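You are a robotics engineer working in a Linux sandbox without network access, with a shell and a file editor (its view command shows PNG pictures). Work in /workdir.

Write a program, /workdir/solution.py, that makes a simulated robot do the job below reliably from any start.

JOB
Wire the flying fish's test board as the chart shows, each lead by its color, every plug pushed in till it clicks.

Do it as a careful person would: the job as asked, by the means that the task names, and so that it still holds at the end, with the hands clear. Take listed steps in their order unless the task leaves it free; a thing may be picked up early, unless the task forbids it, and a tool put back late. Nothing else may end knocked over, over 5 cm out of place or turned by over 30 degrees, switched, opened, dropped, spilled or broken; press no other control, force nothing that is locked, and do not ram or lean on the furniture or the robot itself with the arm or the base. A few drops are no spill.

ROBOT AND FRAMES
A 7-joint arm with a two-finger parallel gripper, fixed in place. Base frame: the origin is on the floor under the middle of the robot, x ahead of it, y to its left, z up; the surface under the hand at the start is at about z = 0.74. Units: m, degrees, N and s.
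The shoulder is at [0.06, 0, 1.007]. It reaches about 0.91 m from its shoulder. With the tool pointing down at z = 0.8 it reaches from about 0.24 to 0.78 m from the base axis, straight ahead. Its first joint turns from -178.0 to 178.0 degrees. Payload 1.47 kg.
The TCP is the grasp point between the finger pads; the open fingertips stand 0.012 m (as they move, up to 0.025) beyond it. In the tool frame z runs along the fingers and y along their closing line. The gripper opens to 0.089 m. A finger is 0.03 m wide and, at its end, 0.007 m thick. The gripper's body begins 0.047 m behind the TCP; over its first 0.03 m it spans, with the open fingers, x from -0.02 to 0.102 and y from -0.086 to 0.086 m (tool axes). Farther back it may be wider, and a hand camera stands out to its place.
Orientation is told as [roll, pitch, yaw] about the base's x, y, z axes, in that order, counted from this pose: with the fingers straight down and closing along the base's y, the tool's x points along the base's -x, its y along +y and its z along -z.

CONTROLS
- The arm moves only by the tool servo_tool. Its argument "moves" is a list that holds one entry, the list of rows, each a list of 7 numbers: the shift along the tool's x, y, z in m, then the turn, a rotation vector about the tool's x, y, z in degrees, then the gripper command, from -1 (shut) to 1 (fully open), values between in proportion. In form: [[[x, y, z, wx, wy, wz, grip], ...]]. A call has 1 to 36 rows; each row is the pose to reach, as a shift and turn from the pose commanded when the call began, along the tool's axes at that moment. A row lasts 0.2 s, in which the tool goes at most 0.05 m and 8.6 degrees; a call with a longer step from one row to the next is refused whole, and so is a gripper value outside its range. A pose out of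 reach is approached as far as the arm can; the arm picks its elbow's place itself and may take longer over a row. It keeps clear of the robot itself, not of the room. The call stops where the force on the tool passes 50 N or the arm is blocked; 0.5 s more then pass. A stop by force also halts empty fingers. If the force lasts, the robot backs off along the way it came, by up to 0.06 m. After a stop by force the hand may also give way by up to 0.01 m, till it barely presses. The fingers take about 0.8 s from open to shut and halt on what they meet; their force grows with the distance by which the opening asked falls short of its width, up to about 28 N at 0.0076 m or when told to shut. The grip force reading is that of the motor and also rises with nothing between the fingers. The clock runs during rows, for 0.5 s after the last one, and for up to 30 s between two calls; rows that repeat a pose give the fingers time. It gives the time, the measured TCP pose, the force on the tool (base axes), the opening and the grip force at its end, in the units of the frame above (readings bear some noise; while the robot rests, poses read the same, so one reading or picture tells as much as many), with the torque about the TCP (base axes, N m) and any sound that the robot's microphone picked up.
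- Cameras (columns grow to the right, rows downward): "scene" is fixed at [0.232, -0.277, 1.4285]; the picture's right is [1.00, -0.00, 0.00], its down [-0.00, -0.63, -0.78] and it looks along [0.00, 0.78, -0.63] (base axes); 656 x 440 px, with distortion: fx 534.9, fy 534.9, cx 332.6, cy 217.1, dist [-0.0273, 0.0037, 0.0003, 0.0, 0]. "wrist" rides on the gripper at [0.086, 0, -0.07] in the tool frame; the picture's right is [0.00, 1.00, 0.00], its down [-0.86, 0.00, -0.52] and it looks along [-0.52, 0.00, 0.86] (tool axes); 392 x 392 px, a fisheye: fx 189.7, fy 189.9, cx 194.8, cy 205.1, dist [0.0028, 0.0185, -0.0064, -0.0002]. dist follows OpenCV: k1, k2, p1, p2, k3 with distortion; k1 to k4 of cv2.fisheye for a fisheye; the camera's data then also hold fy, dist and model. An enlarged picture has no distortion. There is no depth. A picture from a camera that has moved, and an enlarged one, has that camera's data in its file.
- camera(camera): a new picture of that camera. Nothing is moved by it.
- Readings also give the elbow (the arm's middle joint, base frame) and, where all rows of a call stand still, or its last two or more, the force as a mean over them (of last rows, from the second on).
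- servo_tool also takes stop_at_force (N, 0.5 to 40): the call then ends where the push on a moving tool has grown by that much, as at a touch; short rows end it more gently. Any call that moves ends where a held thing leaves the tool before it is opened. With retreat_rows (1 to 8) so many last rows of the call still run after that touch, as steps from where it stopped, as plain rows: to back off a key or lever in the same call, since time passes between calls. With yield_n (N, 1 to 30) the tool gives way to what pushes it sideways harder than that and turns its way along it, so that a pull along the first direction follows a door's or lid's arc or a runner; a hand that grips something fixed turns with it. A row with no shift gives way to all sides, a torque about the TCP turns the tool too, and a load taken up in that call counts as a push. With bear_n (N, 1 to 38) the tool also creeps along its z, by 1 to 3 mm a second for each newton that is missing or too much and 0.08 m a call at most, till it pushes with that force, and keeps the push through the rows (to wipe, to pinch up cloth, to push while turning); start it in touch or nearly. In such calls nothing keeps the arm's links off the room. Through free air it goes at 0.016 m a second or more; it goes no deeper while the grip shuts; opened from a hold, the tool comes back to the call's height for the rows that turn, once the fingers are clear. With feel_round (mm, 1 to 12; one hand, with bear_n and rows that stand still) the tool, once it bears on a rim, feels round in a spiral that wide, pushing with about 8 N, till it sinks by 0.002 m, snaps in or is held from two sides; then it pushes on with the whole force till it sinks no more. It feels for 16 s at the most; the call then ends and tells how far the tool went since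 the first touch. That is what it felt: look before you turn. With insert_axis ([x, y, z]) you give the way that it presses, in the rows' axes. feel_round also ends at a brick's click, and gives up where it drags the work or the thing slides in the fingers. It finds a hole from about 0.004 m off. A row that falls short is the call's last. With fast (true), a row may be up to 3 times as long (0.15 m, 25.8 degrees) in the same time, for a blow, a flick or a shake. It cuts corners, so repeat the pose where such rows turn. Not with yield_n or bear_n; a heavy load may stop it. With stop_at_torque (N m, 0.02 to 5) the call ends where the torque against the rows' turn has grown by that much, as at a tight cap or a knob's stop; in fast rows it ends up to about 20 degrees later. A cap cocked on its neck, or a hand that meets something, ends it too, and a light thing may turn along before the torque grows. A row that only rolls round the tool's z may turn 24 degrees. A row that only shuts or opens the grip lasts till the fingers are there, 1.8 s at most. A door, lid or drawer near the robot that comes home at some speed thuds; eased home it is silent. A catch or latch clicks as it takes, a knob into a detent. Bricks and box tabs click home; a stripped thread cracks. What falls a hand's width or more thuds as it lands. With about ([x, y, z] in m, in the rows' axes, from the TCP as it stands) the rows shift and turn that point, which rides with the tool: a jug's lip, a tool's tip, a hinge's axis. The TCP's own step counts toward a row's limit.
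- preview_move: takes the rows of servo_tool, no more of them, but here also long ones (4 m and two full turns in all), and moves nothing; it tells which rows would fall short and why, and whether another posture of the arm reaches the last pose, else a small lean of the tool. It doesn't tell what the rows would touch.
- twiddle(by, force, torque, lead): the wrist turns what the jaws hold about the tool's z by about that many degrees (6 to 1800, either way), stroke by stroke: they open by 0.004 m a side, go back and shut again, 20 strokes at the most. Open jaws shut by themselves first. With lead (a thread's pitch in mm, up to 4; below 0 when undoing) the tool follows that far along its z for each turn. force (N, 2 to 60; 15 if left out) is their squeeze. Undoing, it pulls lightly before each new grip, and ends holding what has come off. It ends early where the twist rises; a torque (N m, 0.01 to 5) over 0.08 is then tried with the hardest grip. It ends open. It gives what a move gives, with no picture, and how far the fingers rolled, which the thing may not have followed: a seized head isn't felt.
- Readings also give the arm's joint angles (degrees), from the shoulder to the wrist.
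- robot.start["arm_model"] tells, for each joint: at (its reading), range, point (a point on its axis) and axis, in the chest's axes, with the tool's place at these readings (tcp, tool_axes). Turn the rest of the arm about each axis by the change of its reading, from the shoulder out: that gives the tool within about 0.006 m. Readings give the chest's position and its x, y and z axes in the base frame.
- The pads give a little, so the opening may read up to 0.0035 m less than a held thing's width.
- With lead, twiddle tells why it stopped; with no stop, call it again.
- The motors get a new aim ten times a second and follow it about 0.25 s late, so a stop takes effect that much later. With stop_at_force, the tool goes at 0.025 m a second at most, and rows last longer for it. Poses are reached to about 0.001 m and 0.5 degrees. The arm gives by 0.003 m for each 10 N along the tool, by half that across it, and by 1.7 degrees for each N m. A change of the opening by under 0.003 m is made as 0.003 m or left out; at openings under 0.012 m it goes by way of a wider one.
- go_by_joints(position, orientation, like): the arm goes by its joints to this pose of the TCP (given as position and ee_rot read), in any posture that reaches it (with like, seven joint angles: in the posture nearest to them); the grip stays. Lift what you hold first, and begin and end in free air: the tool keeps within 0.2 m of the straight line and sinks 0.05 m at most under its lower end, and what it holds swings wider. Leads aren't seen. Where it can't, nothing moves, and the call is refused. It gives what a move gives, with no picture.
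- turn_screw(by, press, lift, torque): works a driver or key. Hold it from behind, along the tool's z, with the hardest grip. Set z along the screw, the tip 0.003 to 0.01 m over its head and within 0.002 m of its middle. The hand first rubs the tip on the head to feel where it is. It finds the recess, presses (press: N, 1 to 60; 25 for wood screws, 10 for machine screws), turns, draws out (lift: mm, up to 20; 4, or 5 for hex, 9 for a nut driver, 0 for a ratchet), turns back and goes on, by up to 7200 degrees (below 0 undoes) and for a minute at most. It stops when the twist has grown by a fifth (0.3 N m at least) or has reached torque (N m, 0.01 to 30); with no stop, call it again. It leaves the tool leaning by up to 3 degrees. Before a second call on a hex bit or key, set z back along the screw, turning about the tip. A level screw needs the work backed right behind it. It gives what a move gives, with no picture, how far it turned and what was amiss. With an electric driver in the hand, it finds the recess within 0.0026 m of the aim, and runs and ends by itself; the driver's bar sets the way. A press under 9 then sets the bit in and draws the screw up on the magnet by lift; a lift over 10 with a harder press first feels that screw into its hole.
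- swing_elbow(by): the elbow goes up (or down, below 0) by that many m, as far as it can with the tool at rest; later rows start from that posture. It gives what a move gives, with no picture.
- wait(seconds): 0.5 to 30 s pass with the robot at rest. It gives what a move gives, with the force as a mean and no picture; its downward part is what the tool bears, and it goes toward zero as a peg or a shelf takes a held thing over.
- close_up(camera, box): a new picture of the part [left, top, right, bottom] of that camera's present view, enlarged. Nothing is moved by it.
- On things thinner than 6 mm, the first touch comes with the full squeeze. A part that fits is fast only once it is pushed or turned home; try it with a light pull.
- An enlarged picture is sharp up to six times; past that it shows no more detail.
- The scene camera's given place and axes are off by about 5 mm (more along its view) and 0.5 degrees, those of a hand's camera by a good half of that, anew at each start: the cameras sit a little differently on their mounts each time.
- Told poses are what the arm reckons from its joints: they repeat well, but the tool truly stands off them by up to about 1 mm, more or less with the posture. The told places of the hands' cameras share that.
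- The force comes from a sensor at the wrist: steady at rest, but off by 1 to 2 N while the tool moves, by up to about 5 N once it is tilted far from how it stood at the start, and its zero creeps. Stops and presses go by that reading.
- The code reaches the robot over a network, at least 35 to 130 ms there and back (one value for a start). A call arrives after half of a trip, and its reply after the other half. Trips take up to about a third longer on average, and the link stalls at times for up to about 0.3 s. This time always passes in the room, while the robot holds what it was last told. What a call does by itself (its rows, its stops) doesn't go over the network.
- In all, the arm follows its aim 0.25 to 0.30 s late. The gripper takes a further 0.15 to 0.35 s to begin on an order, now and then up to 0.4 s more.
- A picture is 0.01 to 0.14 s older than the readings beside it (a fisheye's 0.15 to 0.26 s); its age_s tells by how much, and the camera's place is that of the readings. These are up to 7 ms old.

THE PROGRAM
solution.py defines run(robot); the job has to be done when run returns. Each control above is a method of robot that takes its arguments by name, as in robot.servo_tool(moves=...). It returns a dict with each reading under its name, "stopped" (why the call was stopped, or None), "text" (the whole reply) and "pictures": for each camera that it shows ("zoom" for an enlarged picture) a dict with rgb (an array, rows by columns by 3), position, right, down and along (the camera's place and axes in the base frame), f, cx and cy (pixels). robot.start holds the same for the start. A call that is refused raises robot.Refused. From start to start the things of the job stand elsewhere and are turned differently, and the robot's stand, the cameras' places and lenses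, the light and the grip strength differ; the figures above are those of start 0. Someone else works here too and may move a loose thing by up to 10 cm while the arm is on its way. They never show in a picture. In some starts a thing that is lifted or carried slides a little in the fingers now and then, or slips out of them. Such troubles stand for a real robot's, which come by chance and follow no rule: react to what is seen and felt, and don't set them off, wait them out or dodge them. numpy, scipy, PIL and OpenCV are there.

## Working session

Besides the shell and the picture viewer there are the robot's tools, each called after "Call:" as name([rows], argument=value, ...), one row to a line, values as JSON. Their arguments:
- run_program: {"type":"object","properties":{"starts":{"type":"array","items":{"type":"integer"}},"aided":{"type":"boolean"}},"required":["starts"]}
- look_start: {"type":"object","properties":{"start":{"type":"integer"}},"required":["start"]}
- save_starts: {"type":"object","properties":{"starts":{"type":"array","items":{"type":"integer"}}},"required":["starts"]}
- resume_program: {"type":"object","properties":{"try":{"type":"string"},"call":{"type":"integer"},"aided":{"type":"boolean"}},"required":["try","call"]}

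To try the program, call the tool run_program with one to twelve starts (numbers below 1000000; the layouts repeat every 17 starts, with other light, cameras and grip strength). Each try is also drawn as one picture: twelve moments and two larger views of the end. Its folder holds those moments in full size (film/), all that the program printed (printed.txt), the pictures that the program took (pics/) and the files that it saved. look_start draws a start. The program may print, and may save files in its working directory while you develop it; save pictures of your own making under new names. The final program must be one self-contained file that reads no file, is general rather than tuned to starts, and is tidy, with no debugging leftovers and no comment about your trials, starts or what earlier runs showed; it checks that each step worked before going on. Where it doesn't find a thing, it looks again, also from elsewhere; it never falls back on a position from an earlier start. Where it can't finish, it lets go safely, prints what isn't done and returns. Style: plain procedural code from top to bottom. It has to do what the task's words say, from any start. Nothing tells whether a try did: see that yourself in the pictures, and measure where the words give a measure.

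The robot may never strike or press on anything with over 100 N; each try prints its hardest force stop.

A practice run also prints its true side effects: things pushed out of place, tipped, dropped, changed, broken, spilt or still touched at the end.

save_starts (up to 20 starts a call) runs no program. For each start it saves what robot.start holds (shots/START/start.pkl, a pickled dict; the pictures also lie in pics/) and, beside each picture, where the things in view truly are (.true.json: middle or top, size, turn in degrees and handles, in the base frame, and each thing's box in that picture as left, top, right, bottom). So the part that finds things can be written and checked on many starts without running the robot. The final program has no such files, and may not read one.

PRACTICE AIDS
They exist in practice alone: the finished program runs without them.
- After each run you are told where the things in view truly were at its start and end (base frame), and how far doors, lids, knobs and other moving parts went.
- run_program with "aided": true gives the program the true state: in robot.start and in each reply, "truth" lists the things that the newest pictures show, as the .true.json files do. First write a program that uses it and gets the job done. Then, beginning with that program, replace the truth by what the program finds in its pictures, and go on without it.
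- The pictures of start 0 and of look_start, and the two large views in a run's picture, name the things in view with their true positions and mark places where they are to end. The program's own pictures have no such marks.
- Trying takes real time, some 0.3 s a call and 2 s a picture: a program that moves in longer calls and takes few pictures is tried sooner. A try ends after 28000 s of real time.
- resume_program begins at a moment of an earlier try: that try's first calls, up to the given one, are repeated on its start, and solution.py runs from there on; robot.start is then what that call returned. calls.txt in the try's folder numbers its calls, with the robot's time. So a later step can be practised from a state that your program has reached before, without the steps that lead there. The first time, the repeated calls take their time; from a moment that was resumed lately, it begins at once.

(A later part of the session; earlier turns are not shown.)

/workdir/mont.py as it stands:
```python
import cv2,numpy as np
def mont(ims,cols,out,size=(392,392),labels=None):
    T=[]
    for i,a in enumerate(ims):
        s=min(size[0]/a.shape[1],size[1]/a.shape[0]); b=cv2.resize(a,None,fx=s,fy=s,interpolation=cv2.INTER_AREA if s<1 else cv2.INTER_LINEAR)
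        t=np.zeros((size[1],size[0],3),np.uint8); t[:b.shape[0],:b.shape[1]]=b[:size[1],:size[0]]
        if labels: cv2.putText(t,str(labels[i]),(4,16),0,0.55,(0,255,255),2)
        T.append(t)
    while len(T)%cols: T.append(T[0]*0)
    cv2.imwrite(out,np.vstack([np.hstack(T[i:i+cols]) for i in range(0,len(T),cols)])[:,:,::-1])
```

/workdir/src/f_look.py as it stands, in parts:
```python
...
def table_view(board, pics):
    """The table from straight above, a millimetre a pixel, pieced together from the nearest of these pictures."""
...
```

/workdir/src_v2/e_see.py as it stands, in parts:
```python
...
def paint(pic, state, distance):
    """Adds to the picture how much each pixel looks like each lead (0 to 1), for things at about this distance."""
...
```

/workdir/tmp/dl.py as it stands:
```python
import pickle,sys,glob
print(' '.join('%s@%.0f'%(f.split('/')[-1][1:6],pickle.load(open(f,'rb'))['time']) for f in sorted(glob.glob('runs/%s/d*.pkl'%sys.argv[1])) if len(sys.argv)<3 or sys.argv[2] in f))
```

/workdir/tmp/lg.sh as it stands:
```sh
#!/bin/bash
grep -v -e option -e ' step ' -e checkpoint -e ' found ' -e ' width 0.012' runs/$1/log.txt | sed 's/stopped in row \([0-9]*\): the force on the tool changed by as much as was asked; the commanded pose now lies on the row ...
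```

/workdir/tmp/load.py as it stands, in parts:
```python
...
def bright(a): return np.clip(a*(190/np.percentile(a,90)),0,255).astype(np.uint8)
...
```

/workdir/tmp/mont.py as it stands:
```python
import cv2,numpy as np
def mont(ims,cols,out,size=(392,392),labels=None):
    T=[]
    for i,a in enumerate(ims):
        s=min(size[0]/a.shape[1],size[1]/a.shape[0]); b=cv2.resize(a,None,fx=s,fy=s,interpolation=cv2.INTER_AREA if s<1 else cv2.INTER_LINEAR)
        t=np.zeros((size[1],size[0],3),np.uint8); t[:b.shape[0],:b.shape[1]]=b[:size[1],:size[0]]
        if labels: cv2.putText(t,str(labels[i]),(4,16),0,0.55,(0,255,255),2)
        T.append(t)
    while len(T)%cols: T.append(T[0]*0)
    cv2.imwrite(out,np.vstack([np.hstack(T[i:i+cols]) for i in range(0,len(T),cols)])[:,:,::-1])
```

```bash
cd /workdir && grep -v -e option -e checkpoint runs/017_start1/log.txt | head -120 | cut -c1-200
```

```text
    3 c3   board {origin:[0.4122 0.4414 0.740], angle:-45.7} 0.797
    9 c5   table 0.740
   35 c25  calibrated {origin:[0.4109 0.4446 0.740], angle:-45.1} [0.0014 0.0011 0.0051 -0.0078 0.0055 -0.0002] 38 10
   45 c32     found red [1.448 1.447 0.811]
   45 c32     found black [1.376 1.294 0.823]
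   45 c32     found yellow [1.469 1.464 0.832 0.826]
   45 c32     found green [1.446 1.440 0.815]
   45 c32  TAKE green RECEIVER 3 0.0000
   55 c36     fit green [0.2811 -0.0457 0.0044] [0.4198 -0.907 -0.0247] score 1.442 filled 1.000 [0.5181 0.2937] err [0.0001 0.0002 -0.0015] tilt 90
   55 c36     plan {risk:0.0000, yaw:-245.2, lean:[10 0.0000 0.0000], opening:0.0220, flat:True, off:[0.0000 0.0000 0.0000]}
   61 c40     down [-0.0000 0.0005 0.0003] True [-0.6000 -0.2000 0.6000] 0.0001
   63 c41     width 0.0131 [-0.6000 0.0000 -0.1000]
   74 c46     in hand [18.5 1.097 27.1] tip -6.3 filled 0.899 edges 0.4508 gap -3.3 err [-0.0026 -0.0018 -0.0043] tilt 90
   79 c49        step 2.0 [119.9 -32.2 59.4] [-0.1414 -0.0002 0.0000] None
   80 c50        step 2.0 [119.9 -32.2 57.7] [-0.4884 -6.2 2.0] None
   81 c51        step 2.0 [119.9 -32.1 57.9] [0.0791 -7.8 1.500] None
   82 c52        step 2.0 [119.9 -32.1 57.9] [-0.2004 -11.0 3.0] None
   83 c53        step 2.0 [120.0 -31.9 58.1] [-0.1237 -16.5 4.2] None
   83 c53     no click RECEIVER 3
   84 c54        step -3.0 [119.6 -32.1 58.4] [0.2907 -7.4 -2.4] None
   84 c55        step -3.0 [119.6 -32.0 60.3] [-0.1372 -4.0 -1.000] None
   86 c56        step -3.0 [118.8 -33.1 62.3] [-0.1417 0.2827 0.1000] None
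   86 c57        step -3.0 [119.1 -36.1 62.2] [0.2118 0.3538 0.3000] None
   89 c59     in hand [16.7 0.6377 29.6] tip -9.7 filled 0.904 edges 0.4391 gap -4.9 err [-0.0034 -0.0009 -0.0059] tilt 90
   94 c62        step 2.0 [120.3 -33.7 59.7] [-0.2800 -2.7 -0.3000] None
   94 c63        step 2.0 [120.1 -33.2 58.8] [-0.2051 -6.6 1.900] None
   95 c64        step 2.0 [120.2 -33.1 58.9] [-0.4114 -12.0 2.9] None
   96 c65        step 2.0 [120.1 -33.0 59.0] [-0.1266 -13.9 2.5] None
   97 c66        step 2.0 [120.1 -32.9 59.2] [0.3723 -17.5 2.7] None
   97 c66     no click RECEIVER 3
   98 c67        step -3.0 [120.1 -32.9 59.1] [0.5762 -9.8 -2.6] None
   99 c68        step -3.0 [120.3 -33.2 61.5] [0.2175 -5.0 -1.200] None
  100 c69        step -3.0 [120.3 -33.5 62.5] [0.1419 -0.4241 -0.1000] None
  102 c71     in hand [20.7 0.927 23.3] tip -2.7 filled 0.943 edges 0.5160 gap -1.706 err [-0.0019 -0.0014 -0.0014] tilt 90
  107 c74        step 2.0 [119.1 -32.5 58.7] [-0.1416 0.1413 -0.2000] None
  108 c75        step 2.0 [120.7 -31.0 58.4] [-0.2818 -0.990 -0.1000] None
  109 c76        step 2.0 [120.6 -31.0 58.6] [0.4996 -4.3 0.1000] None
  110 c77        step 2.0 [120.6 -30.8 58.6] [0.4352 -10.2 2.8] None
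  111 c78        step 2.0 [120.5 -30.8 58.6] [0.792 -12.9 3.3] None
  112 c79        step 2.0 [120.5 -30.6 58.8] [-0.1945 -16.5 3.7] None
  112 c79     no click RECEIVER 3
  113 c80        step -3.0 [120.6 -30.7 58.7] [0.0091 -8.5 -1.800] None
  113 c81        step -3.0 [120.8 -30.8 60.3] [-0.2077 -4.2 -1.500] None
  114 c82        step -3.0 [120.3 -31.5 61.7] [-0.2831 0.2825 -0.4000] None
  115 c83        step -3.0 [120.3 -34.3 62.0] [-0.0003 0.2828 0.0000] None
  118 c85     in hand [17.3 0.834 28.7] tip -9.1 filled 0.899 edges 0.4485 gap -4.2 err [-0.0039 -0.0012 -0.0055] tilt 91
  122 c88        step 2.0 [119.8 -33.2 57.1] [-0.1401 -1.273 0.1000] None
  123 c89        step 2.0 [120.2 -33.1 56.5] [-0.3467 -6.4 2.2] None
  124 c90        step 2.0 [120.2 -33.1 56.6] [-0.4146 -9.1 2.8] None
  125 c91        step 2.0 [120.2 -32.9 56.8] [0.2260 -12.9 3.1] None
  126 c92        step 2.0 [120.3 -32.9 56.9] [-0.4062 -16.8 3.5] None
  126 c92     no click RECEIVER 3
  127 c93        step -3.0 [120.3 -32.9 57.5] [0.0088 -8.2 -2.4] None
  128 c94        step -3.0 [120.3 -33.0 58.9] [0.711 -4.0 -0.800] None
  129 c95        step -3.0 [119.5 -33.5 60.5] [0.1413 0.1416 0.0000] None
  130 c96        step -3.0 [119.5 -37.1 59.9] [0.2122 -0.0705 0.0000] None
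  132 c98     in hand [19.8 1.103 23.5] tip -3.2 filled 0.957 edges 0.4581 gap -1.958 err [-0.0029 -0.0013 -0.0023] tilt 90
  137 c101       step 2.0 [122.2 -32.9 56.5] [-0.0709 0.2121 0.1000] None
  138 c102       step 2.0 [123.1 -31.2 56.1] [0.0723 -1.485 -0.3000] None
  139 c103       step 2.0 [123.2 -31.1 55.9] [-0.0627 -7.4 2.0] None
  140 c104       step 2.0 [123.1 -31.0 56.0] [-0.0599 -10.1 2.4] None
  140 c105       step 2.0 [123.2 -30.8 56.2] [-0.2662 -15.6 3.9] None
  140 c105    no click RECEIVER 3
  141 c106       step -3.0 [123.1 -30.9 56.1] [0.0082 -7.6 -1.400] None
  142 c107       step -3.0 [122.5 -31.5 59.1] [0.4262 -1.838 -0.800] None
  143 c108       step -3.0 [122.3 -33.2 58.7] [0.0700 0.6365 -0.2000] None
  146 c110    in hand [20.4 0.962 22.5] tip -0.882 filled 0.955 edges 0.4841 gap -0.776 err [-0.0015 -0.0015 -0.0010] tilt 90
  151 c113       step 2.0 [117.6 -31.9 56.5] [-0.0706 -0.0708 0.0000] None
  152 c114       step 2.0 [118.8 -29.8 55.9] [2.8 -2.3 -1.200] None
  153 c115       step 2.0 [118.9 -28.4 55.8] [1.700 -2.5 0.6000] None
  154 c116       step 2.0 [119.0 -27.2 55.8] [0.925 -5.3 2.0] None
  154 c117       step 2.0 [119.2 -26.3 55.9] [0.3600 -6.0 1.300] None
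  155 c118       step 2.0 [119.2 -25.3 55.8] [-0.0617 -8.4 1.500] None
  156 c119       step 2.0 [119.3 -24.5 56.0] [0.0121 -11.3 2.5] None
  157 c120       step 2.0 [119.1 -21.8 56.1] [0.4346 -9.6 0.4000] snap
  158 c121       step -3.8 [119.1 -22.0 55.8] [-0.1417 0.2827 -6.7] None
  159 c122       step 0.1131 [119.2 -22.1 55.8] [-1.127 -3.7 -3.6] None
  160 c123       step -1.471 [119.1 -22.1 55.7] [-0.4908 -3.9 -0.6000] None
  160 c124       step -1.556 [119.1 -22.1 55.6] [-0.4253 0.989 -0.5000] None
  160 c124    CLICK RECEIVER 3 [-0.879 -1.760 -0.879]
  174 c133    found red [1.457 1.451 0.812]
  174 c133    found yellow [1.468 1.459 0.833 0.829]
  174 c133 TAKE green LAMP 0.0000
  184 c137    fit green [0.2621 -0.0968 0.0073] [0.4094 -0.912 -0.0131] score 1.440 filled 1.000 [0.4773 0.2530] err [-0.0005 0.0000 0.0012] tilt 90
  184 c137    plan {risk:0.0000, yaw:-245.8, lean:[0 0.0000 0.0000], opening:0.0220, flat:True, off:[0.0000 0.0000 0.0000]}
  192 c141    down [0.0000 -0.0005 0.0006] True [-0.1000 -0.3000 -0.2000] -0.0002
  194 c142    width 0.0125 [-0.5000 -0.5000 -0.3000]
  202 c146    in hand [19.7 1.179 19.4] tip 0.785 filled 0.990 edges 0.5028 gap 0.0242 err [-0.0010 -0.0012 -0.0003] tilt 90
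  207 c149       step 2.0 [349.4 -32.8 53.3] [-0.2827 -0.1417 0.0000] None
  208 c150       step 2.0 [349.4 -30.6 52.4] [0.0003 -0.2828 0.0000] None
  209 c151       step 2.0 [348.7 -28.6 53.3] [0.2844 -1.414 2.3] None
  210 c152       step 2.0 [349.0 -28.0 53.3] [-0.0673 -3.2 2.5] None
  211 c153       step 2.0 [349.0 -26.8 53.4] [-0.0649 -5.4 1.400] None
  212 c154       step 2.0 [349.0 -25.9 53.5] [-1.052 -7.7 2.9] None
  213 c155       step 2.0 [349.0 -25.8 53.7] [-0.1323 -8.5 0.900] None
  214 c156       step 2.0 [349.1 -25.0 53.8] [-1.401 -12.2 2.1] None
  214 c157       step 2.0 [349.0 -24.4 53.9] [-1.328 -14.4 1.300] None
  215 c158       step 2.0 [349.0 -23.4 54.0] [-1.396 -17.3 2.4] None
  216 c159       step 2.0 [349.0 -21.8 54.2] [-0.3365 -15.9 0.4000] None
  217 c160       step 2.0 [349.0 -19.7 53.9] [0.2290 -15.8 0.3000] snap
  218 c161       step -6.3 [348.9 -19.8 53.7] [3.3 -2.1 -5.5] None
  219 c162       step -0.847 [349.0 -20.0 53.5] [1.699 -2.3 -3.8] None
  220 c163       step -0.904 [349.1 -19.9 53.5] [1.064 -2.8 -3.1] None
  220 c164       step -1.103 [349.1 -20.0 53.4] [-0.2798 -2.8 -1.800] None
  221 c165       step -1.131 [349.1 -20.0 53.4] [0.2137 -1.485 -0.700] None
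  221 c165    CLICK LAMP [-0.930 -0.3186 0.0263]
  232 c172    swung [6.2 -18.4 32.3 132.2 10.9 64.2 -12.4] [0.0140 -0.0210 0.0050]
  235 c175    found red [1.455 1.450 0.800]
  235 c175    found yellow [1.473 1.456 0.845 0.820]
  235 c175 TAKE blue RECEIVER 2 0.0000
  244 c177    swung [10.5 -16.5 25.7 152.2 10.4 43.3 52.9] [0.0148 -0.0241 0.0042]
  245 c180    fit blue [0.1726 -0.1347 0.0070] [0.906 -0.4239 -0.0160] score 1.439 filled 1.000 [0.4868 0.2730] err [0.0001 -0.0008 0.0010] tilt 90
  245 c180    plan {risk:0.0000, yaw:-205.1, lean:[0 0.0000 0.0000], opening:0.0220, flat:True, off:[0.0000 0.0000 0.0000]}
  252 c184    down [0.0004 0.0001 0.0008] True [-0.2000 -0.2000 -0.2000] 0.0001
  254 c185    width 0.0125 [-0.4000 -0.4000 0.1000]
  261 c188    in hand [20.2 1.447 19.1] tip 1.517 filled 1.000 edges 0.4960 gap 0.829 err [-0.0005 -0.0012 0.0008] tilt 90
  266 c191       step 2.0 [78.8 -32.4 52.6] [0.4247 -0.4238 -0.2000] None
  267 c192       step 2.0 [79.5 -30.3 52.3] [0.4246 -0.2824 0.2000] None
  268 c193       step 2.0 [79.0 -28.3 53.6] [0.709 -1.555 0.6000] None
  269 c194       step 2.0 [79.0 -27.5 53.6] [0.0052 -4.8 1.900] None
```

```bash
cd /workdir && python3 tmp/dl.py 017_start1 | head -12; cat tmp/sv.py; cat tmp/load.py
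```

```text
001_s@45 002_i@55 003_h@74 004_h@89 005_h@102 006_h@118 007_h@132 008_h@146 009_s@174 010_i@184 011_h@202 012_s@235 013_i@245 014_h@261 015_s@294 016_i@303 017_h@320 018_s@354 019_i@363 020_h@380 021_s@408 022_i@418 023_h@444 024_s@475 025_i@485 026_h@504 027_s@535 028_i@545 029_h@565 030_s@595 031_i@602 032_h@621 033_s@649 034_i@657 035_h@671 036_s@701
# sv.py run dNNN ... : survey mosaics
exec(open('tmp/load.py').read())
run=sys.argv[1]; ims=[]
for n in sys.argv[2:]:
    fn=glob.glob('runs/%s/d%03d_*.pkl'%(run,int(n)))[0]; d=pickle.load(open(fn,'rb')); st=d['state']
    if 'survey' in fn:
        pics=[paint(p,st,0.3) for p in d['pics']]; v=table_view(st['board'],pics)
        im=bright(v['rgb'])[::-1,150:1000].copy()
    else:
        im=np.hstack([cv2.resize(bright(p['rgb']),(int(308*p['rgb'].shape[1]/p['rgb'].shape[0]),308)) for p in d['pics']])
        im=np.pad(im,((0,0),(0,max(0,850-im.shape[1])),(0,0)))[:,:850].copy()
    cv2.putText(im,'%s t=%.0f'%(fn.split('/')[-1][:-4],d['time']),(4,300),0,0.5,(255,0,255),1); ims.append(im[:308])
if len(ims)%2 and len(ims)>1: ims.append(ims[0]*0)
out=np.vstack([np.hstack(ims[i:i+2]) for i in range(0,len(ims),2)])
cv2.imwrite('tmp/o.png',out[...,::-1])
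import pickle,sys,glob,json,time
sys.path.append('tmp')
from mont import mont
exec(''.join(open(f).read() for f in sorted(glob.glob('src/[a-y]_*.py'))))
np.set_printoptions(suppress=True,linewidth=200)
def log(*a): pass
def dump(*a): pass
COL={'red':(255,0,0),'yellow':(255,255,0),'blue':(0,80,255),'green':(0,200,0),'black':(255,255,255)}
def painted(p): return np.clip(sum(p['maps'][c][...,None]*np.array(v) for c,v in COL.items()),0,255).astype(np.uint8)
def bright(a): return np.clip(a*(190/np.percentile(a,90)),0,255).astype(np.uint8)
def overlay(q,f,size=240,maps=False,half=0.035):
    c=project(q,f['nose']-0.014*f['axis'])[0]; k=size/(2*half*q['f']/((f['nose']-q['position'])@q['along']))
    M=np.array([[k,0,size/2-k*c[0]],[0,k,size/2-k*c[1]]])
    im=cv2.warpAffine(painted(q) if maps else bright(q['rgb']),M,(size,size))
    pts,_=plug_outline(f,q['position'])
    for u,v in ((project(q,f['nose']+pts)-c)*k+size/2).round().astype(int): cv2.circle(im,(int(u),int(v)),1,(0,255,255),-1)
    return im
def terr(d,f):
    T=[t for t in d['now'].get('truth',[]) if t['name']==f['colour']+' plug']
    if not T: return None
    m=f['nose']-0.014*f['axis']; t=min(T,key=lambda t:np.linalg.norm(t['centre']-m))
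    return (plug_frame(f['axis'])@(m-t['centre'])*1000).round(1), round(wrap(np.degrees(np.arctan2(f['axis'][1],f['axis'][0]))-t['yaw']-90),1), round(np.degrees(np.arcsin(f['axis'][2])),1), t['tilt']
```

```bash
cd /workdir && grep -h 'in hand' runs/017_start*/log.txt | awk '{$1="";print}' | sed 's/  */ /g' | cut -c1-140 | awk '{print}' | sort -t'g' -k4 | python3 -c "
import sys,re
import numpy as np
R=[]
for l in sys.stdin:
    m=re.search(r'in hand \[(.*?)\] tip (\S+) filled (\S+) edges (\S+) gap (\S+) err \[(.*?)\] tilt (\S+)',l)
    if m: R.append([*map(float,m.group(1).split()),*map(float,m.groups()[1:5]),*[1000*float(v) for v in m.group(6).split()],float(m.group(7))])
R=np.array(R); np.set_printoptions(precision=1,suppress=True,linewidth=200)
print(len(R)); print(R[np.abs(R[:,6])>1.3])
print('mean',R.mean(0)); print('std',R.std(0))
"
```

```text
86
[[18.   1.5 23.2 -2.5  1.   0.5 -3.8 -2.5 -1.2 -1.2 90. ]
 [20.3  0.8 20.6 -0.2  1.   0.6 -2.  -1.5 -1.6 -2.4 90. ]
 [19.5  1.7 20.7 -1.5  1.   0.5 -1.7 -2.  -1.7 -2.3 90. ]
 [ 9.   0.7 16.2  1.8  1.   0.3  3.8  3.9 -1.1  3.  90. ]
 [21.5  0.9 22.6 -0.4  1.   0.6 -1.6 -2.6 -0.4 -2.  90. ]
 [20.8 -0.4 19.2 -0.7  1.   0.6 -1.6 -1.6 -0.1 -1.  90. ]
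 [21.9 -0.  19.2  0.5  1.   0.6  1.8  0.8  0.2  0.1 89. ]
 [18.5  1.1 27.1 -6.3  0.9  0.5 -3.3 -2.6 -1.8 -4.3 90. ]
 [22.1  1.6 22.7 -0.8  1.   0.5 -1.3 -2.  -1.8 -1.6 90. ]
 [22.2  0.7 20.8 -1.1  1.   0.6 -1.5 -1.3 -1.4 -2.2 90. ]
 [16.7  0.6 29.6 -9.7  0.9  0.4 -4.9 -3.4 -0.9 -5.9 90. ]
 [20.7  0.9 23.3 -2.7  0.9  0.5 -1.7 -1.9 -1.4 -1.4 90. ]
 [17.3  0.8 28.7 -9.1  0.9  0.4 -4.2 -3.9 -1.2 -5.5 91. ]
 [20.7  0.5 21.1 -1.9  1.   0.5 -1.9 -1.3 -1.  -2.8 90. ]
 [19.8  1.1 23.5 -3.2  1.   0.5 -2.  -2.9 -1.3 -2.3 90. ]]
mean [20.9  0.5 20.5 -0.4  1.   0.5 -0.3 -0.9 -0.4 -0.9 90. ]
std [1.9 0.8 1.9 1.8 0.  0.1 1.2 1.2 1.  1.2 0.6]
```

```bash
cd /workdir && python3 tmp/dl.py 017_start6; python3 tmp/sv.py 017_start6 24 27 28 29 30 33; ls runs/017_start6/film runs/017_start6/pics | head -30
```

```text
001_s@49 002_i@58 003_h@74 004_s@106 005_i@116 006_h@132 007_s@163 008_i@172 009_h@193 010_s@223 011_i@232 012_h@248 013_s@277 014_i@286 015_h@302 016_s@332 017_i@340 018_h@364 019_s@395 020_i@404 021_s@444 022_i@451 023_h@473 024_s@504 025_i@510 026_h@526 027_s@556 028_i@566 029_h@584 030_s@617 031_i@625 032_h@645 033_s@676
runs/017_start6/film:
00_0s.png
01_21s.png
02_63s.png
03_85s.png
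04_114s.png
05_147s.png
06_215s.png
07_271s.png
08_339s.png
09_425s.png
10_586s.png
11_677s.png

runs/017_start6/pics:
000_scene.json
000_scene.png
000_wrist.json
000_wrist.png
001_scene.json
001_scene.png
003_wrist.json
003_wrist.png
010_wrist.json
010_wrist.png
012_wrist.json
012_wrist.png
014_wrist.json
014_wrist.png
017_wrist.json
```

View /workdir/tmp/o.png

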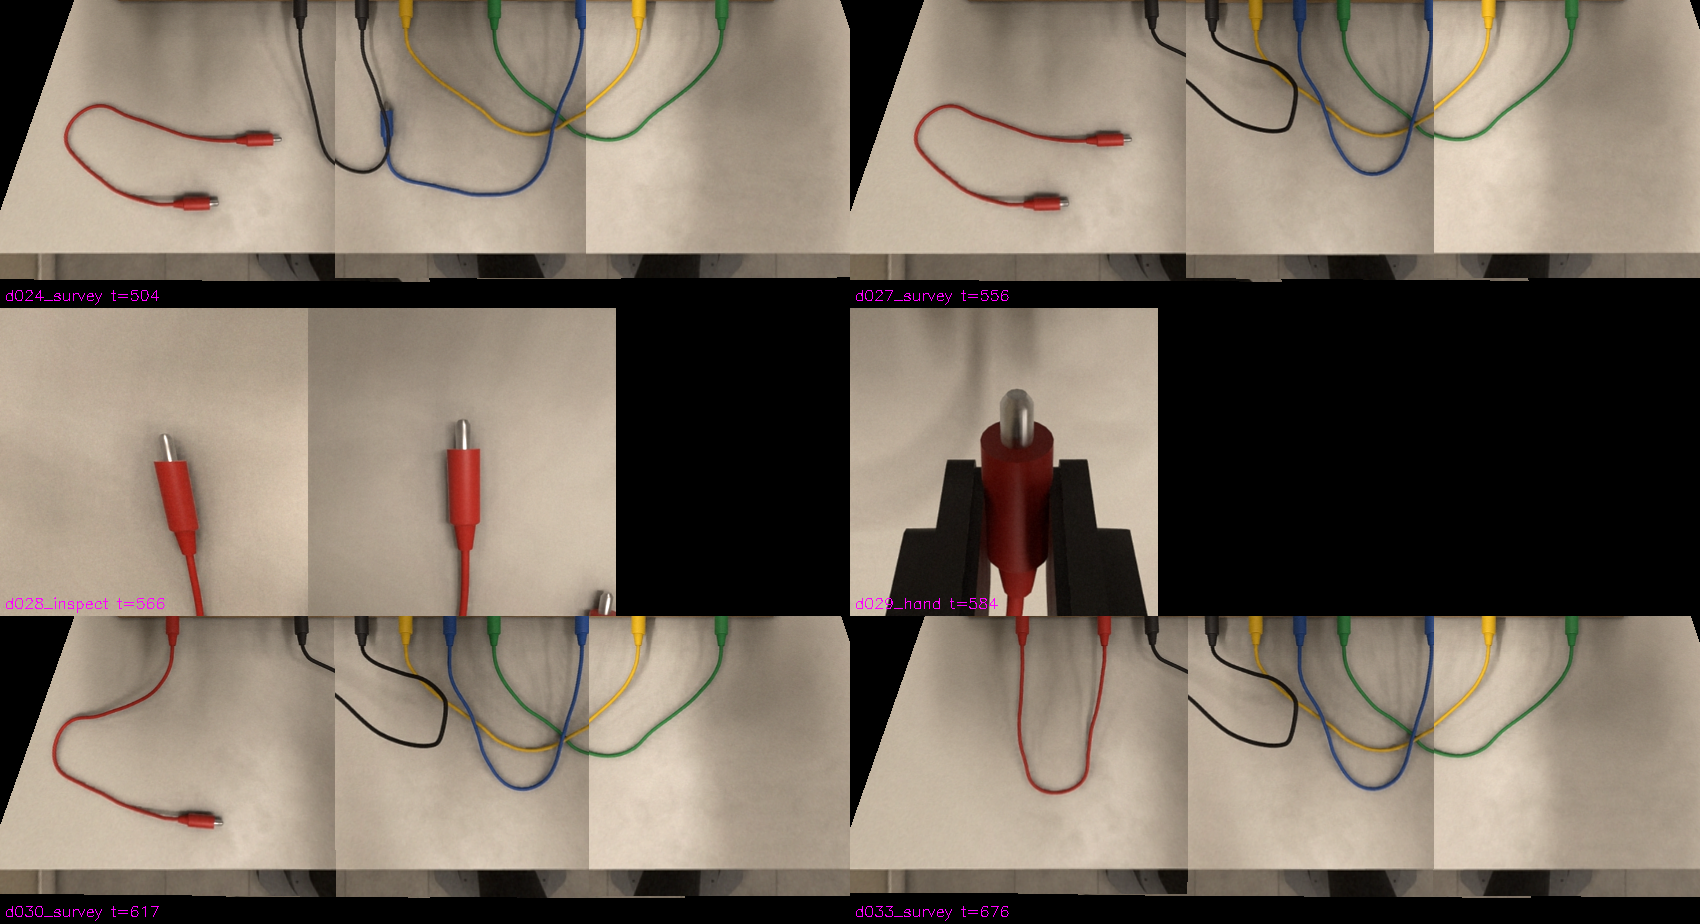

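```bash
cd /workdir && python3 - <<'E'
exec(open('tmp/load.py').read())
ims=[]
for n in ('d025_inspect','d026_hand'):
    d=pickle.load(open('runs/017_start6/%s.pkl'%n,'rb'))
    for p in d['pics']:
        ims.append(cv2.resize(bright(p['rgb']),(450,450)))
cv2.imwrite('tmp/o.png',np.hstack(ims)[...,::-1])
E
grep -E ' c3(4[0-9]|6[0-9]) ' runs/017_start6/log.txt | cut -c1-160
```

```text
  517 c343    down [0.0003 0.0006 0.0008] True [1.000 0.4000 0.1000] 0.0004
  519 c344    width 0.0124 [0.900 0.2000 -0.2000]
  526 c347    in hand [21.3 -0.782 19.6] tip 0.6523 filled 0.777 edges 0.4491 gap 0.1206 err [-0.0006 0.0008 -0.0001] tilt 90
  539 c360       step -4.7 [81.6 -21.7 53.9] [-2.3 0.0706 -5.5] None
  540 c361       step 0.0282 [81.6 -21.7 53.9] [-0.4947 -4.3 -0.700] None
  541 c362       step -1.725 [81.6 -21.8 53.8] [-0.919 -2.2 -2.2] None
  542 c363       step -0.877 [81.6 -21.8 53.7] [-1.697 -0.4244 -2.6] None
  542 c364       step -0.1698 [81.5 -21.8 53.7] [-0.0707 -0.2121 -0.700] None
  542 c364    CLICK RECEIVER 2 [1.498 -0.4898 0.1183]
  547 c366 checkpoint
  547 c367    STOPPED stopped in row 5: the force on the tool passed its limit at 52 N (the readings are from after the stop); the commanded pose is now the mea
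```

View /workdir/tmp/o.png

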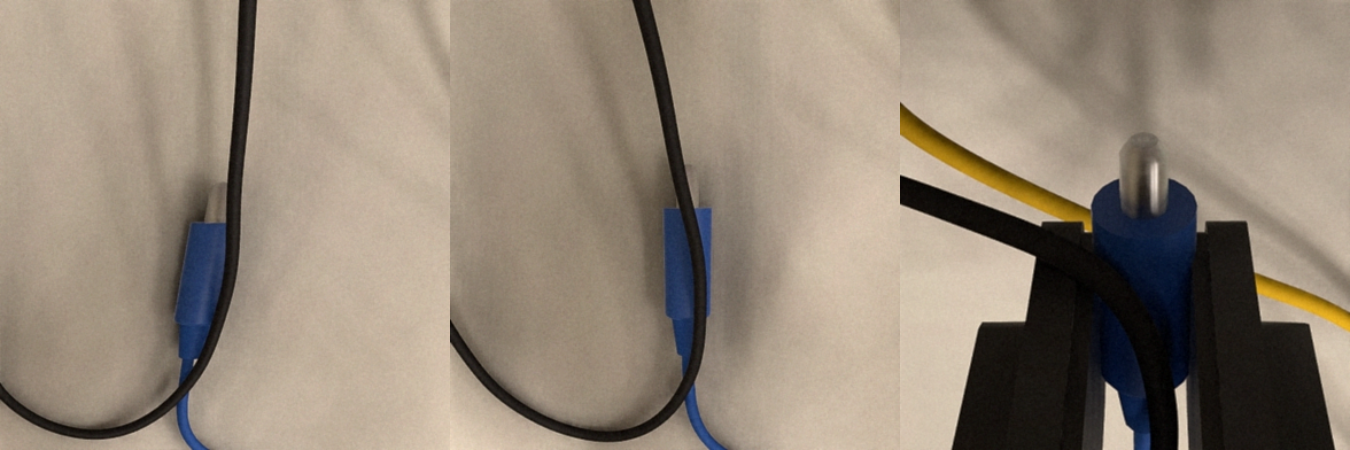

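```bash
cd /workdir && tmp/lg.sh 017_start0 200 | grep -B12 -A8 'c405' | cut -c1-200 | head -40; echo; tmp/lg.sh 017_start9 200 | sed -n 14,50p; echo; grep -h ' fit ' runs/017_start*/log.txt | grep -o 'filled [0-9.]*' | sort | uniq -c | sort -k3 -n | awk '{printf "%s:%s ", $3,$1}'
```

```text
c326 in hand [21.6 1.184 19.7] tip -0.1847 edges 0.5100 gap -0.1355 err [-0.0017 -0.0007 0.0004]
c342 CLICK POD [-0.0155 -0.4712 0.0078]
c351 TAKE yellow RECEIVER 1 0.1294
c355 fit yellow [0.2675 -0.2143 0.0056] [-0.806 0.5915 -0.0337] [0.3757 0.2262] err [-0.0017 -0.0004 0.0001]
c355 plan {risk:0, yaw:-36.3, lean:[0 0 0], opening:0.0220, flat:True, off:[0 0 0]}
c364 in hand [21.6 0.914 19.5] tip 0.2498 edges 0.5932 gap 0.0761 err [-0.0018 -0.0004 0.0005]
c379 CLICK RECEIVER 1 [-0.4823 -0.775 -0.2074]
c388 TAKE blue TAIL 35.0
c392 fit blue [0.0077 -0.1632 0.0059] [0.1832 -0.983 -0.0005] [0.3800 0.2299] err [-0.0012 -0.0008 0]
c392 plan {risk:66.8, yaw:-259.4, lean:[0 0 0], opening:0.0195, flat:True, off:[0.0360 -0.0013 0]}
c392 drag blue [-0.0446 -0.1235] to [-0.1300 -0.1] {opening:0.0180, length:0.0360, cost:1.166} 82
c399 pinched 0.0029
c405 haul stopped TOUCH7 [1.300 -0.2 -1.600] 0.0200 [0.0002 -0.0028 -0.0063]
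c407 STOPPED stopped in row 5: the arm was blocked; the commanded pose is now the measured one
c408 SHORT [-0.0041 -0.0005 0.0098] 0.3712 [76.0 20.6 20.9 89.8 -7.2 70.2 52.7]
c414 TAKE blue TAIL 22.2
c418 fit blue [-0.0661 -0.1308 0.0087] [0.1969 -0.880 -0.4314] filled 0.886 [0.3663 0.2537] err [-0.0019 -0.0025 0.0033] tilt 64
c418 plan {risk:69.7, yaw:-257.4, lean:[0 -25.6 0], opening:0.0250, flat:False, off:[-0 -0.0015 -0]}
c418 drag blue [-0.1045 -0.1035] to [-0.0900 -0.2100] {opening:0.0180, length:0.0200, cost:0.1010} 80
c420 swung [71.8 30.7 15.0 95.0 -9.2 55.4 9.6] [-0.0499 0.0036 0.0131]
c425 down [0.0006 0.0007 0.0058] True [1.400 1.800 1.500] 0.0005

c77 swung [84.8 14.3 14.5 118.9 -4.9 47.2 155.0] [-0.0381 -0.0068 0.0049]
c80 fit red [-0.1470 -0.2091 0.0056] [0.5870 -0.809 -0.0366] [0.5600 0.3132] err [-0.0009 0.0008 -0.0007]
c80 plan {risk:0, yaw:-234.0, lean:[0 0 0], opening:0.0220, flat:True, off:[0 0 0]}
c84 down [-0.0003 0.0003 0.0011] True [-0.700 -0.5 0.4] -0.0002
c88 in hand [22.7 0.6317 20.0] tip 0.3820 edges 0.6494 gap 0.1070 err [0.0005 -0.0003 -0.0008]
c102 CLICK SWITCH IN [-0.4375 -0.6693 -0.1612]
c111 TAKE black RECEIVER PWR 0.1405
c115 fit black [-0.0504 -0.0429 0.0058] [-0.779 0.6264 -0.0279] [0.6064 0.3589] err [-0.0015 -0.0014 -0.0006]
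c115 plan {risk:0.2313, yaw:-38.8, lean:[0 0 0], opening:0.0220, flat:True, off:[0 0 0]}
c119 down [-0.0003 0.0007 0.0060] True [-1.100 0.1 0.5] -0.0002
c121 FAILED
c128 TAKE black RECEIVER PWR 0.1988
c132 fit black [-0.0501 -0.0426 0.0057] [-0.777 0.6279 -0.0407] [0.6223 0.3656] err [-0.0019 -0.0016 -0.0006]
c132 plan {risk:0.0828, yaw:-38.9, lean:[0 0 0], opening:0.0220, flat:True, off:[0 0 0]}
c136 down [-0.0007 0.0001 0.0059] True [-1.800 -0.3 -0.1] -0.0002
c138 FAILED
c145 TAKE blue RECEIVER 2 1.053
c149 fit blue [0.1070 -0.0718 0.0074] [0.3892 -0.921 0.0007] [0.5313 0.3031] err [-0.0007 0.0008 0.0006]
c149 plan {risk:2.0, yaw:-247.1, lean:[0 0 0], opening:0.0195, flat:True, off:[-0 0.0012 0]}
c153 down [0.0004 0.0004 0.0010] True [-0.1 -0.2 0.2] -0.0004
c159 in hand [22.1 0.6274 18.9] tip 3.3 edges 0.5090 gap 0.2683 err [0.0001 -0.0008 -0.0013] tilt 93
c176 CLICK RECEIVER 2 [-0.5518 0.0794 -0.4367]
c185 TAKE blue TAIL 0
c189 fit blue [0.0877 -0.1210 0.0059] [0.4810 -0.877 -0.0132] [0.5595 0.3194] err [-0.0007 0.0012 -0.0007]
c189 plan {risk:0, yaw:-241.2, lean:[0 0 0], opening:0.0220, flat:True, off:[0 0 0]}
c193 down [-0 0.0003 0.0010] True [-0.1 -0.4 0] -0.0002
c198 in hand [22.8 0.5867 19.8] tip 0.6730 edges 0.5728 gap -0.2804 err [0.0005 -0.0003 -0.0013] tilt 91
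c217 CLICK TAIL [-0.4123 0.6181 0.1038]
c226 TAKE green RECEIVER 3 0
c230 fit green [0.3076 -0.0349 0.0073] [0.967 -0.2555 -0.0095] [0.4571 0.2474] err [-0.0001 0.0007 0.0006]
c230 plan {risk:0, yaw:-194.8, lean:[5 0 0], opening:0.0220, flat:True, off:[0 0 0]}
c239 in hand [21.9 0.5945 21.4] tip -0.1339 edges 0.5978 gap -0.1618 err [0.0003 -0.0001 -0.0006]
c254 CLICK RECEIVER 3 [-0.3871 0.4071 -0.1859]
c263 TAKE green LAMP 14.8
c267 fit green [0.3347 -0.0814 0.0064] [0.968 -0.2490 -0.0057] [0.4088 0.2177] err [-0.0008 0.0003 -0.0003]
c267 plan {risk:14.6, yaw:-194.4, lean:[0 0 0], opening:0.0195, flat:True, off:[0.0180 0.0012 0.0001]}
c267 drag green [0.2758 -0.1192] to [0.1800 -0.2100] {opening:0.0180, length:0.0400, cost:0.0635} 83

0.830:1 0.886:1 0.956:1 0.986:1 1.000:96 
```

```bash
cd /workdir && python3 tmp/dl.py 017_start0; python3 tmp/dl.py 017_start9;  python3 tmp/dl.py 017_start11; grep -h -e 'haul stopped' -e STOPPED runs/017_start*/log.txt | sed 's/stopped in row \([0-9]*\): the force on the tool changed by as much as was asked; the commanded pose now lies on the row.s line, as far along as the tool got/TOUCH\1/' | cut -c1-150 | head -40
```

```text
001_s@45 002_i@55 003_h@72 004_s@101 005_i@111 006_h@129 007_s@159 008_i@168 009_h@187 010_s@214 011_i@223 012_h@238 013_s@268 014_i@277 015_h@298 016_s@325 017_i@333 018_h@355 019_s@385 020_i@393 021_h@410 022_s@438 023_i@446 024_h@462 025_s@489 026_i@497 027_h@521 028_s@548 029_i@556 030_s@595 031_i@604 032_s@631 033_i@639 034_h@666 035_s@696
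001_s@48 002_i@58 003_h@76 004_s@106 005_i@118 006_h@136 007_s@164 008_i@173 009_s@194 010_i@204 011_s@224 012_i@234 013_h@253 014_s@283 015_i@292 016_h@311 017_s@343 018_i@351 019_h@372 020_s@400 021_i@409 022_s@443 023_i@451 024_s@484 025_i@492 026_h@511 027_s@540 028_i@548 029_s@586 030_i@594 031_h@610 032_s@643 033_i@650 034_h@669 035_s@699 036_i@708 037_s@751 038_i@759 039_s@798 040_i@806 041_h@833 042_s@865 043_i@871 044_h@896 045_s@926
001_s@49 002_i@60 003_h@78 004_s@105 005_i@115 006_h@132 007_s@160 008_i@170 009_h@192 010_s@222 011_i@229 012_s@260 013_i@268 014_s@290 015_i@298 016_h@313 017_s@342 018_i@351 019_h@370 020_s@400 021_i@409 022_h@427 023_s@447 024_i@456 025_h@473 026_s@502 027_i@510 028_h@528 029_s@557 030_i@565 031_h@583 032_s@607 033_i@614 034_h@633 035_s@660 036_i@667 037_s@704 038_i@712 039_h@730 040_s@764
  584 c405    haul stopped TOUCH7 [1.300 -0.2000 -1.600] 0.0200 [0.0002 -0.0028 -0.0063]
  585 c407    STOPPED stopped in row 5: the arm was blocked; the commanded pose is now the measured one
  547 c367    STOPPED stopped in row 5: the force on the tool passed its limit at 52 N (the readings are from after the stop); the commanded pose is n
  566 c361    haul stopped TOUCH4 [1.800 3.4 -0.3000] 0.0023 [-0.0316 0.0715 0.0124]
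  568 c362    haul stopped TOUCH2 [0.800 3.0 -0.5000] 0.0023 [-0.0285 0.0692 0.0121]
  574 c365    haul stopped TOUCH6 [1.000 2.7 -1.300] 0.0199 [-0.0001 0.0013 -0.0098]
```

```bash
cd /workdir && python3 - <<'E'
import subprocess
exec(open('tmp/load.py').read())
ims=[]
for run,ns in (('017_start0',(28,30,32)),('017_start9',(27,29))):
  for n in ns:
    d=pickle.load(open(glob.glob('runs/%s/d%03d_*.pkl'%(run,n))[0],'rb')); st=d['state']
    pics=[paint(p,st,0.3) for p in d['pics']]; v=table_view(st['board'],pics)
    im=bright(v['rgb'])[::-1,300:900].copy(); cv2.putText(im,'%s %d'%(run,n),(4,300),0,0.5,(255,0,255),1); ims.append(im)
d=pickle.load(open('runs/017_start9/d008_inspect.pkl','rb'))
ims.append(np.hstack([cv2.resize(bright(p['rgb']),(300,308)) for p in d['pics']]))
cv2.imwrite('tmp/o.png',np.vstack([np.hstack(ims[:3]),np.hstack(ims[3:])])[...,::-1])
E
grep -E ' c3(5[0-9]|6[0-9]) ' runs/017_start9/log.txt | grep -v option | cut -c1-200
```

```text
  548 c352    fit yellow [0.1566 -0.0714 0.0054] [-0.705 0.709 -0.0229] score 1.320 filled 0.986 [0.5221 0.3670] err [-0.0012 -0.0017 -0.0011] tilt 90
  548 c352    plan {risk:80.0, yaw:-45.2, lean:[0 0.0000 0.0000], opening:0.0195, flat:True, off:[0.0060 -0.0012 0.0001]}
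  548 c352    drag yellow [0.2221 -0.0752] to [0.4100 -0.1400] {opening:0.0180, length:0.0360, cost:0.0085} 83
  557 c357    down [0.0002 -0.0003 0.0009] True [-0.5000 0.1000 0.5000] -0.0001
  558 c358    pinched 0.0027
  566 c361    haul stopped stopped in row 4: the force on the tool changed by as much as was asked; the commanded pose now lies on the row's line, as far along as the tool got [1.800 3.4 -0.3000] 0.00
  568 c362    haul stopped stopped in row 2: the force on the tool changed by as much as was asked; the commanded pose now lies on the row's line, as far along as the tool got [0.800 3.0 -0.5000] 0.00
  574 c365    haul stopped stopped in row 6: the force on the tool changed by as much as was asked; the commanded pose now lies on the row's line, as far along as the tool got [1.000 2.7 -1.300] 0.019
  576 c366 checkpoint
```

View /workdir/tmp/o.png

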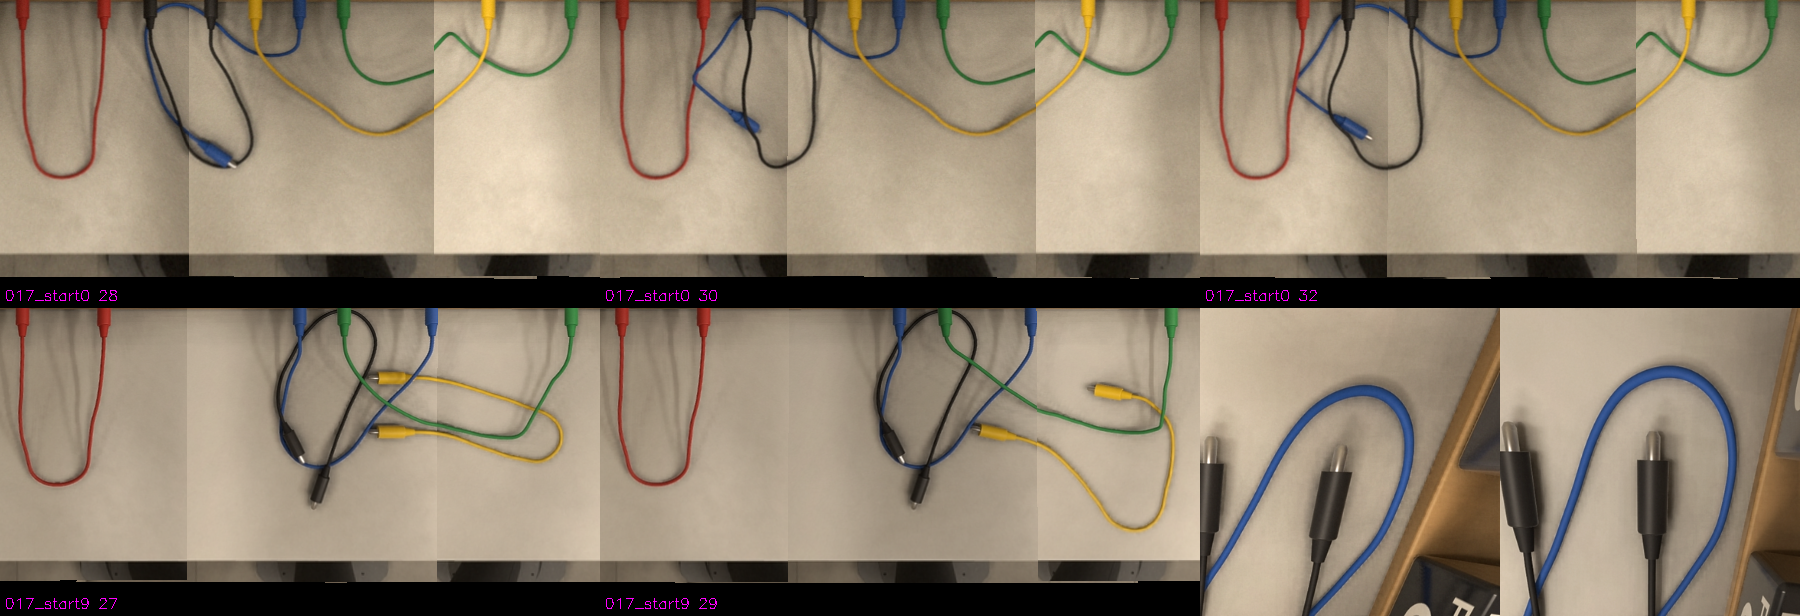

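```bash
cd /workdir && for r in runs/017_start*; do grep -h calibrated $r/log.txt | cut -c1-130; done; grep -h SHORT runs/017_start*/log.txt | cut -c1-130 | awk 'NR%3==1' | head -20; python3 - <<'E'
import pickle
d=pickle.load(open('/workdir/runs/017_start6/d029_hand.pkl','rb'));print({k:v for k,v in d['now'].items() if k not in('truth',)})
E
```

```text
   34 c25  calibrated {origin:[0.2675 0.5862 0.740], angle:-45.0} [-0.0000 0.0001 -0.0042 -0.0106 -0.0025 0.0031] 32 10
   35 c25  calibrated {origin:[0.4109 0.4446 0.740], angle:-45.1} [0.0014 0.0011 0.0051 -0.0078 0.0055 -0.0002] 38 10
   37 c27  calibrated {origin:[0.4464 0.5508 0.740], angle:-45.1} [0.0033 0.0002 -0.0030 -0.0032 -0.0044 0.0017] 36 10
   39 c27  calibrated {origin:[0.3409 0.5853 0.740], angle:-45.1} [-0.0009 -0.0008 -0.0013 -0.0074 -0.0017 0.0013] 37 10
   37 c26  calibrated {origin:[0.2671 0.5877 0.739], angle:-45.0} [0.0017 -0.0026 0.0016 -0.0012 -0.0035 0.0034] 38 10
   37 c26  calibrated {origin:[0.4087 0.5167 0.739], angle:-45.0} [0.0027 0.0004 0.0018 -0.0078 0.0052 -0.0024] 41 10
   37 c26  calibrated {origin:[0.3389 0.5176 0.740], angle:-45.0} [0.0006 -0.0022 -0.0021 -0.0098 0.0018 0.0038] 38 10
   37 c26  calibrated {origin:[0.3402 0.5165 0.739], angle:-45.1} [0.0029 0.0001 0.0022 -0.0028 0.0018 -0.0010] 40 10
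   92 c64     SHORT [0.0000 -0.0007 -0.0695] 0.0000 [86.2 66.4 -2.5 24.6 2.4 88.8 39.7]
   95 c67     SHORT [0.0001 -0.0041 -0.0539] 0.0000 [86.1 65.5 -2.2 23.8 2.1 90.6 39.8]
  534 c371    SHORT [-0.0012 -0.0031 -0.0729] -0.1000 [69.7 68.3 6.7 21.9 -6.0 89.8 27.4]
  758 c516    SHORT [0.0000 0.0000 -0.1212] 0.0000 [78.4 72.4 6.7 22.4 -6.1 85.2 36.2]
  610 c412    SHORT [-0.0009 -0.0040 -0.0484] 0.0000 [84.3 68.0 8.4 18.6 -8.0 93.4 41.8]
{'stopped': None, 'text': 'time: 583.5\nposition: [0.0754, 0.6724, 0.8134]\nee_rot: [-0.2, -0.1, -135.2]\nft_force: [0.3, -0.5, 0.0]\nft_torque: [0.08, 0.08, -0.02]\ngrip_width: 0.0124\nfinger_force: 27.7\njoint angles: [82.1, 50.5, 10.5, 68.3, -8.9, 61.9, 48.1]\nelbow: [0.086, 0.2581, 1.1542]\nout of reach, approached as far as the arm can: row 1\nchest position: [-0.0, 0.0, 1.007]\nchest axes: [[1.0, 0.0, 0.0001], [0.0, 1.0, 0.0], [-0.0001, 0.0, 1.0]]\nstops so far: 1, the hardest at 52 N', 'time': 583.5, 'position': [0.0754, 0.6724, 0.8134], 'ee_rot': [-0.2, -0.1, -135.2], 'ft_force': [0.3, -0.5, 0.0], 'ft_torque': [0.08, 0.08, -0.02], 'grip_width': 0.0124, 'finger_force': 27.7, 'joint angles': [82.1, 50.5, 10.5, 68.3, -8.9, 61.9, 48.1], 'elbow': [0.086, 0.2581, 1.1542], 'out of reach, approached as far as the arm can': 'row 1', 'chest position': [-0.0, 0.0, 1.007], 'chest axes': [[1.0, 0.0, 0.0001], [0.0, 1.0, 0.0], [-0.0001, 0.0, 1.0]], 'stops so far': '1, the hardest at 52 N'}
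```

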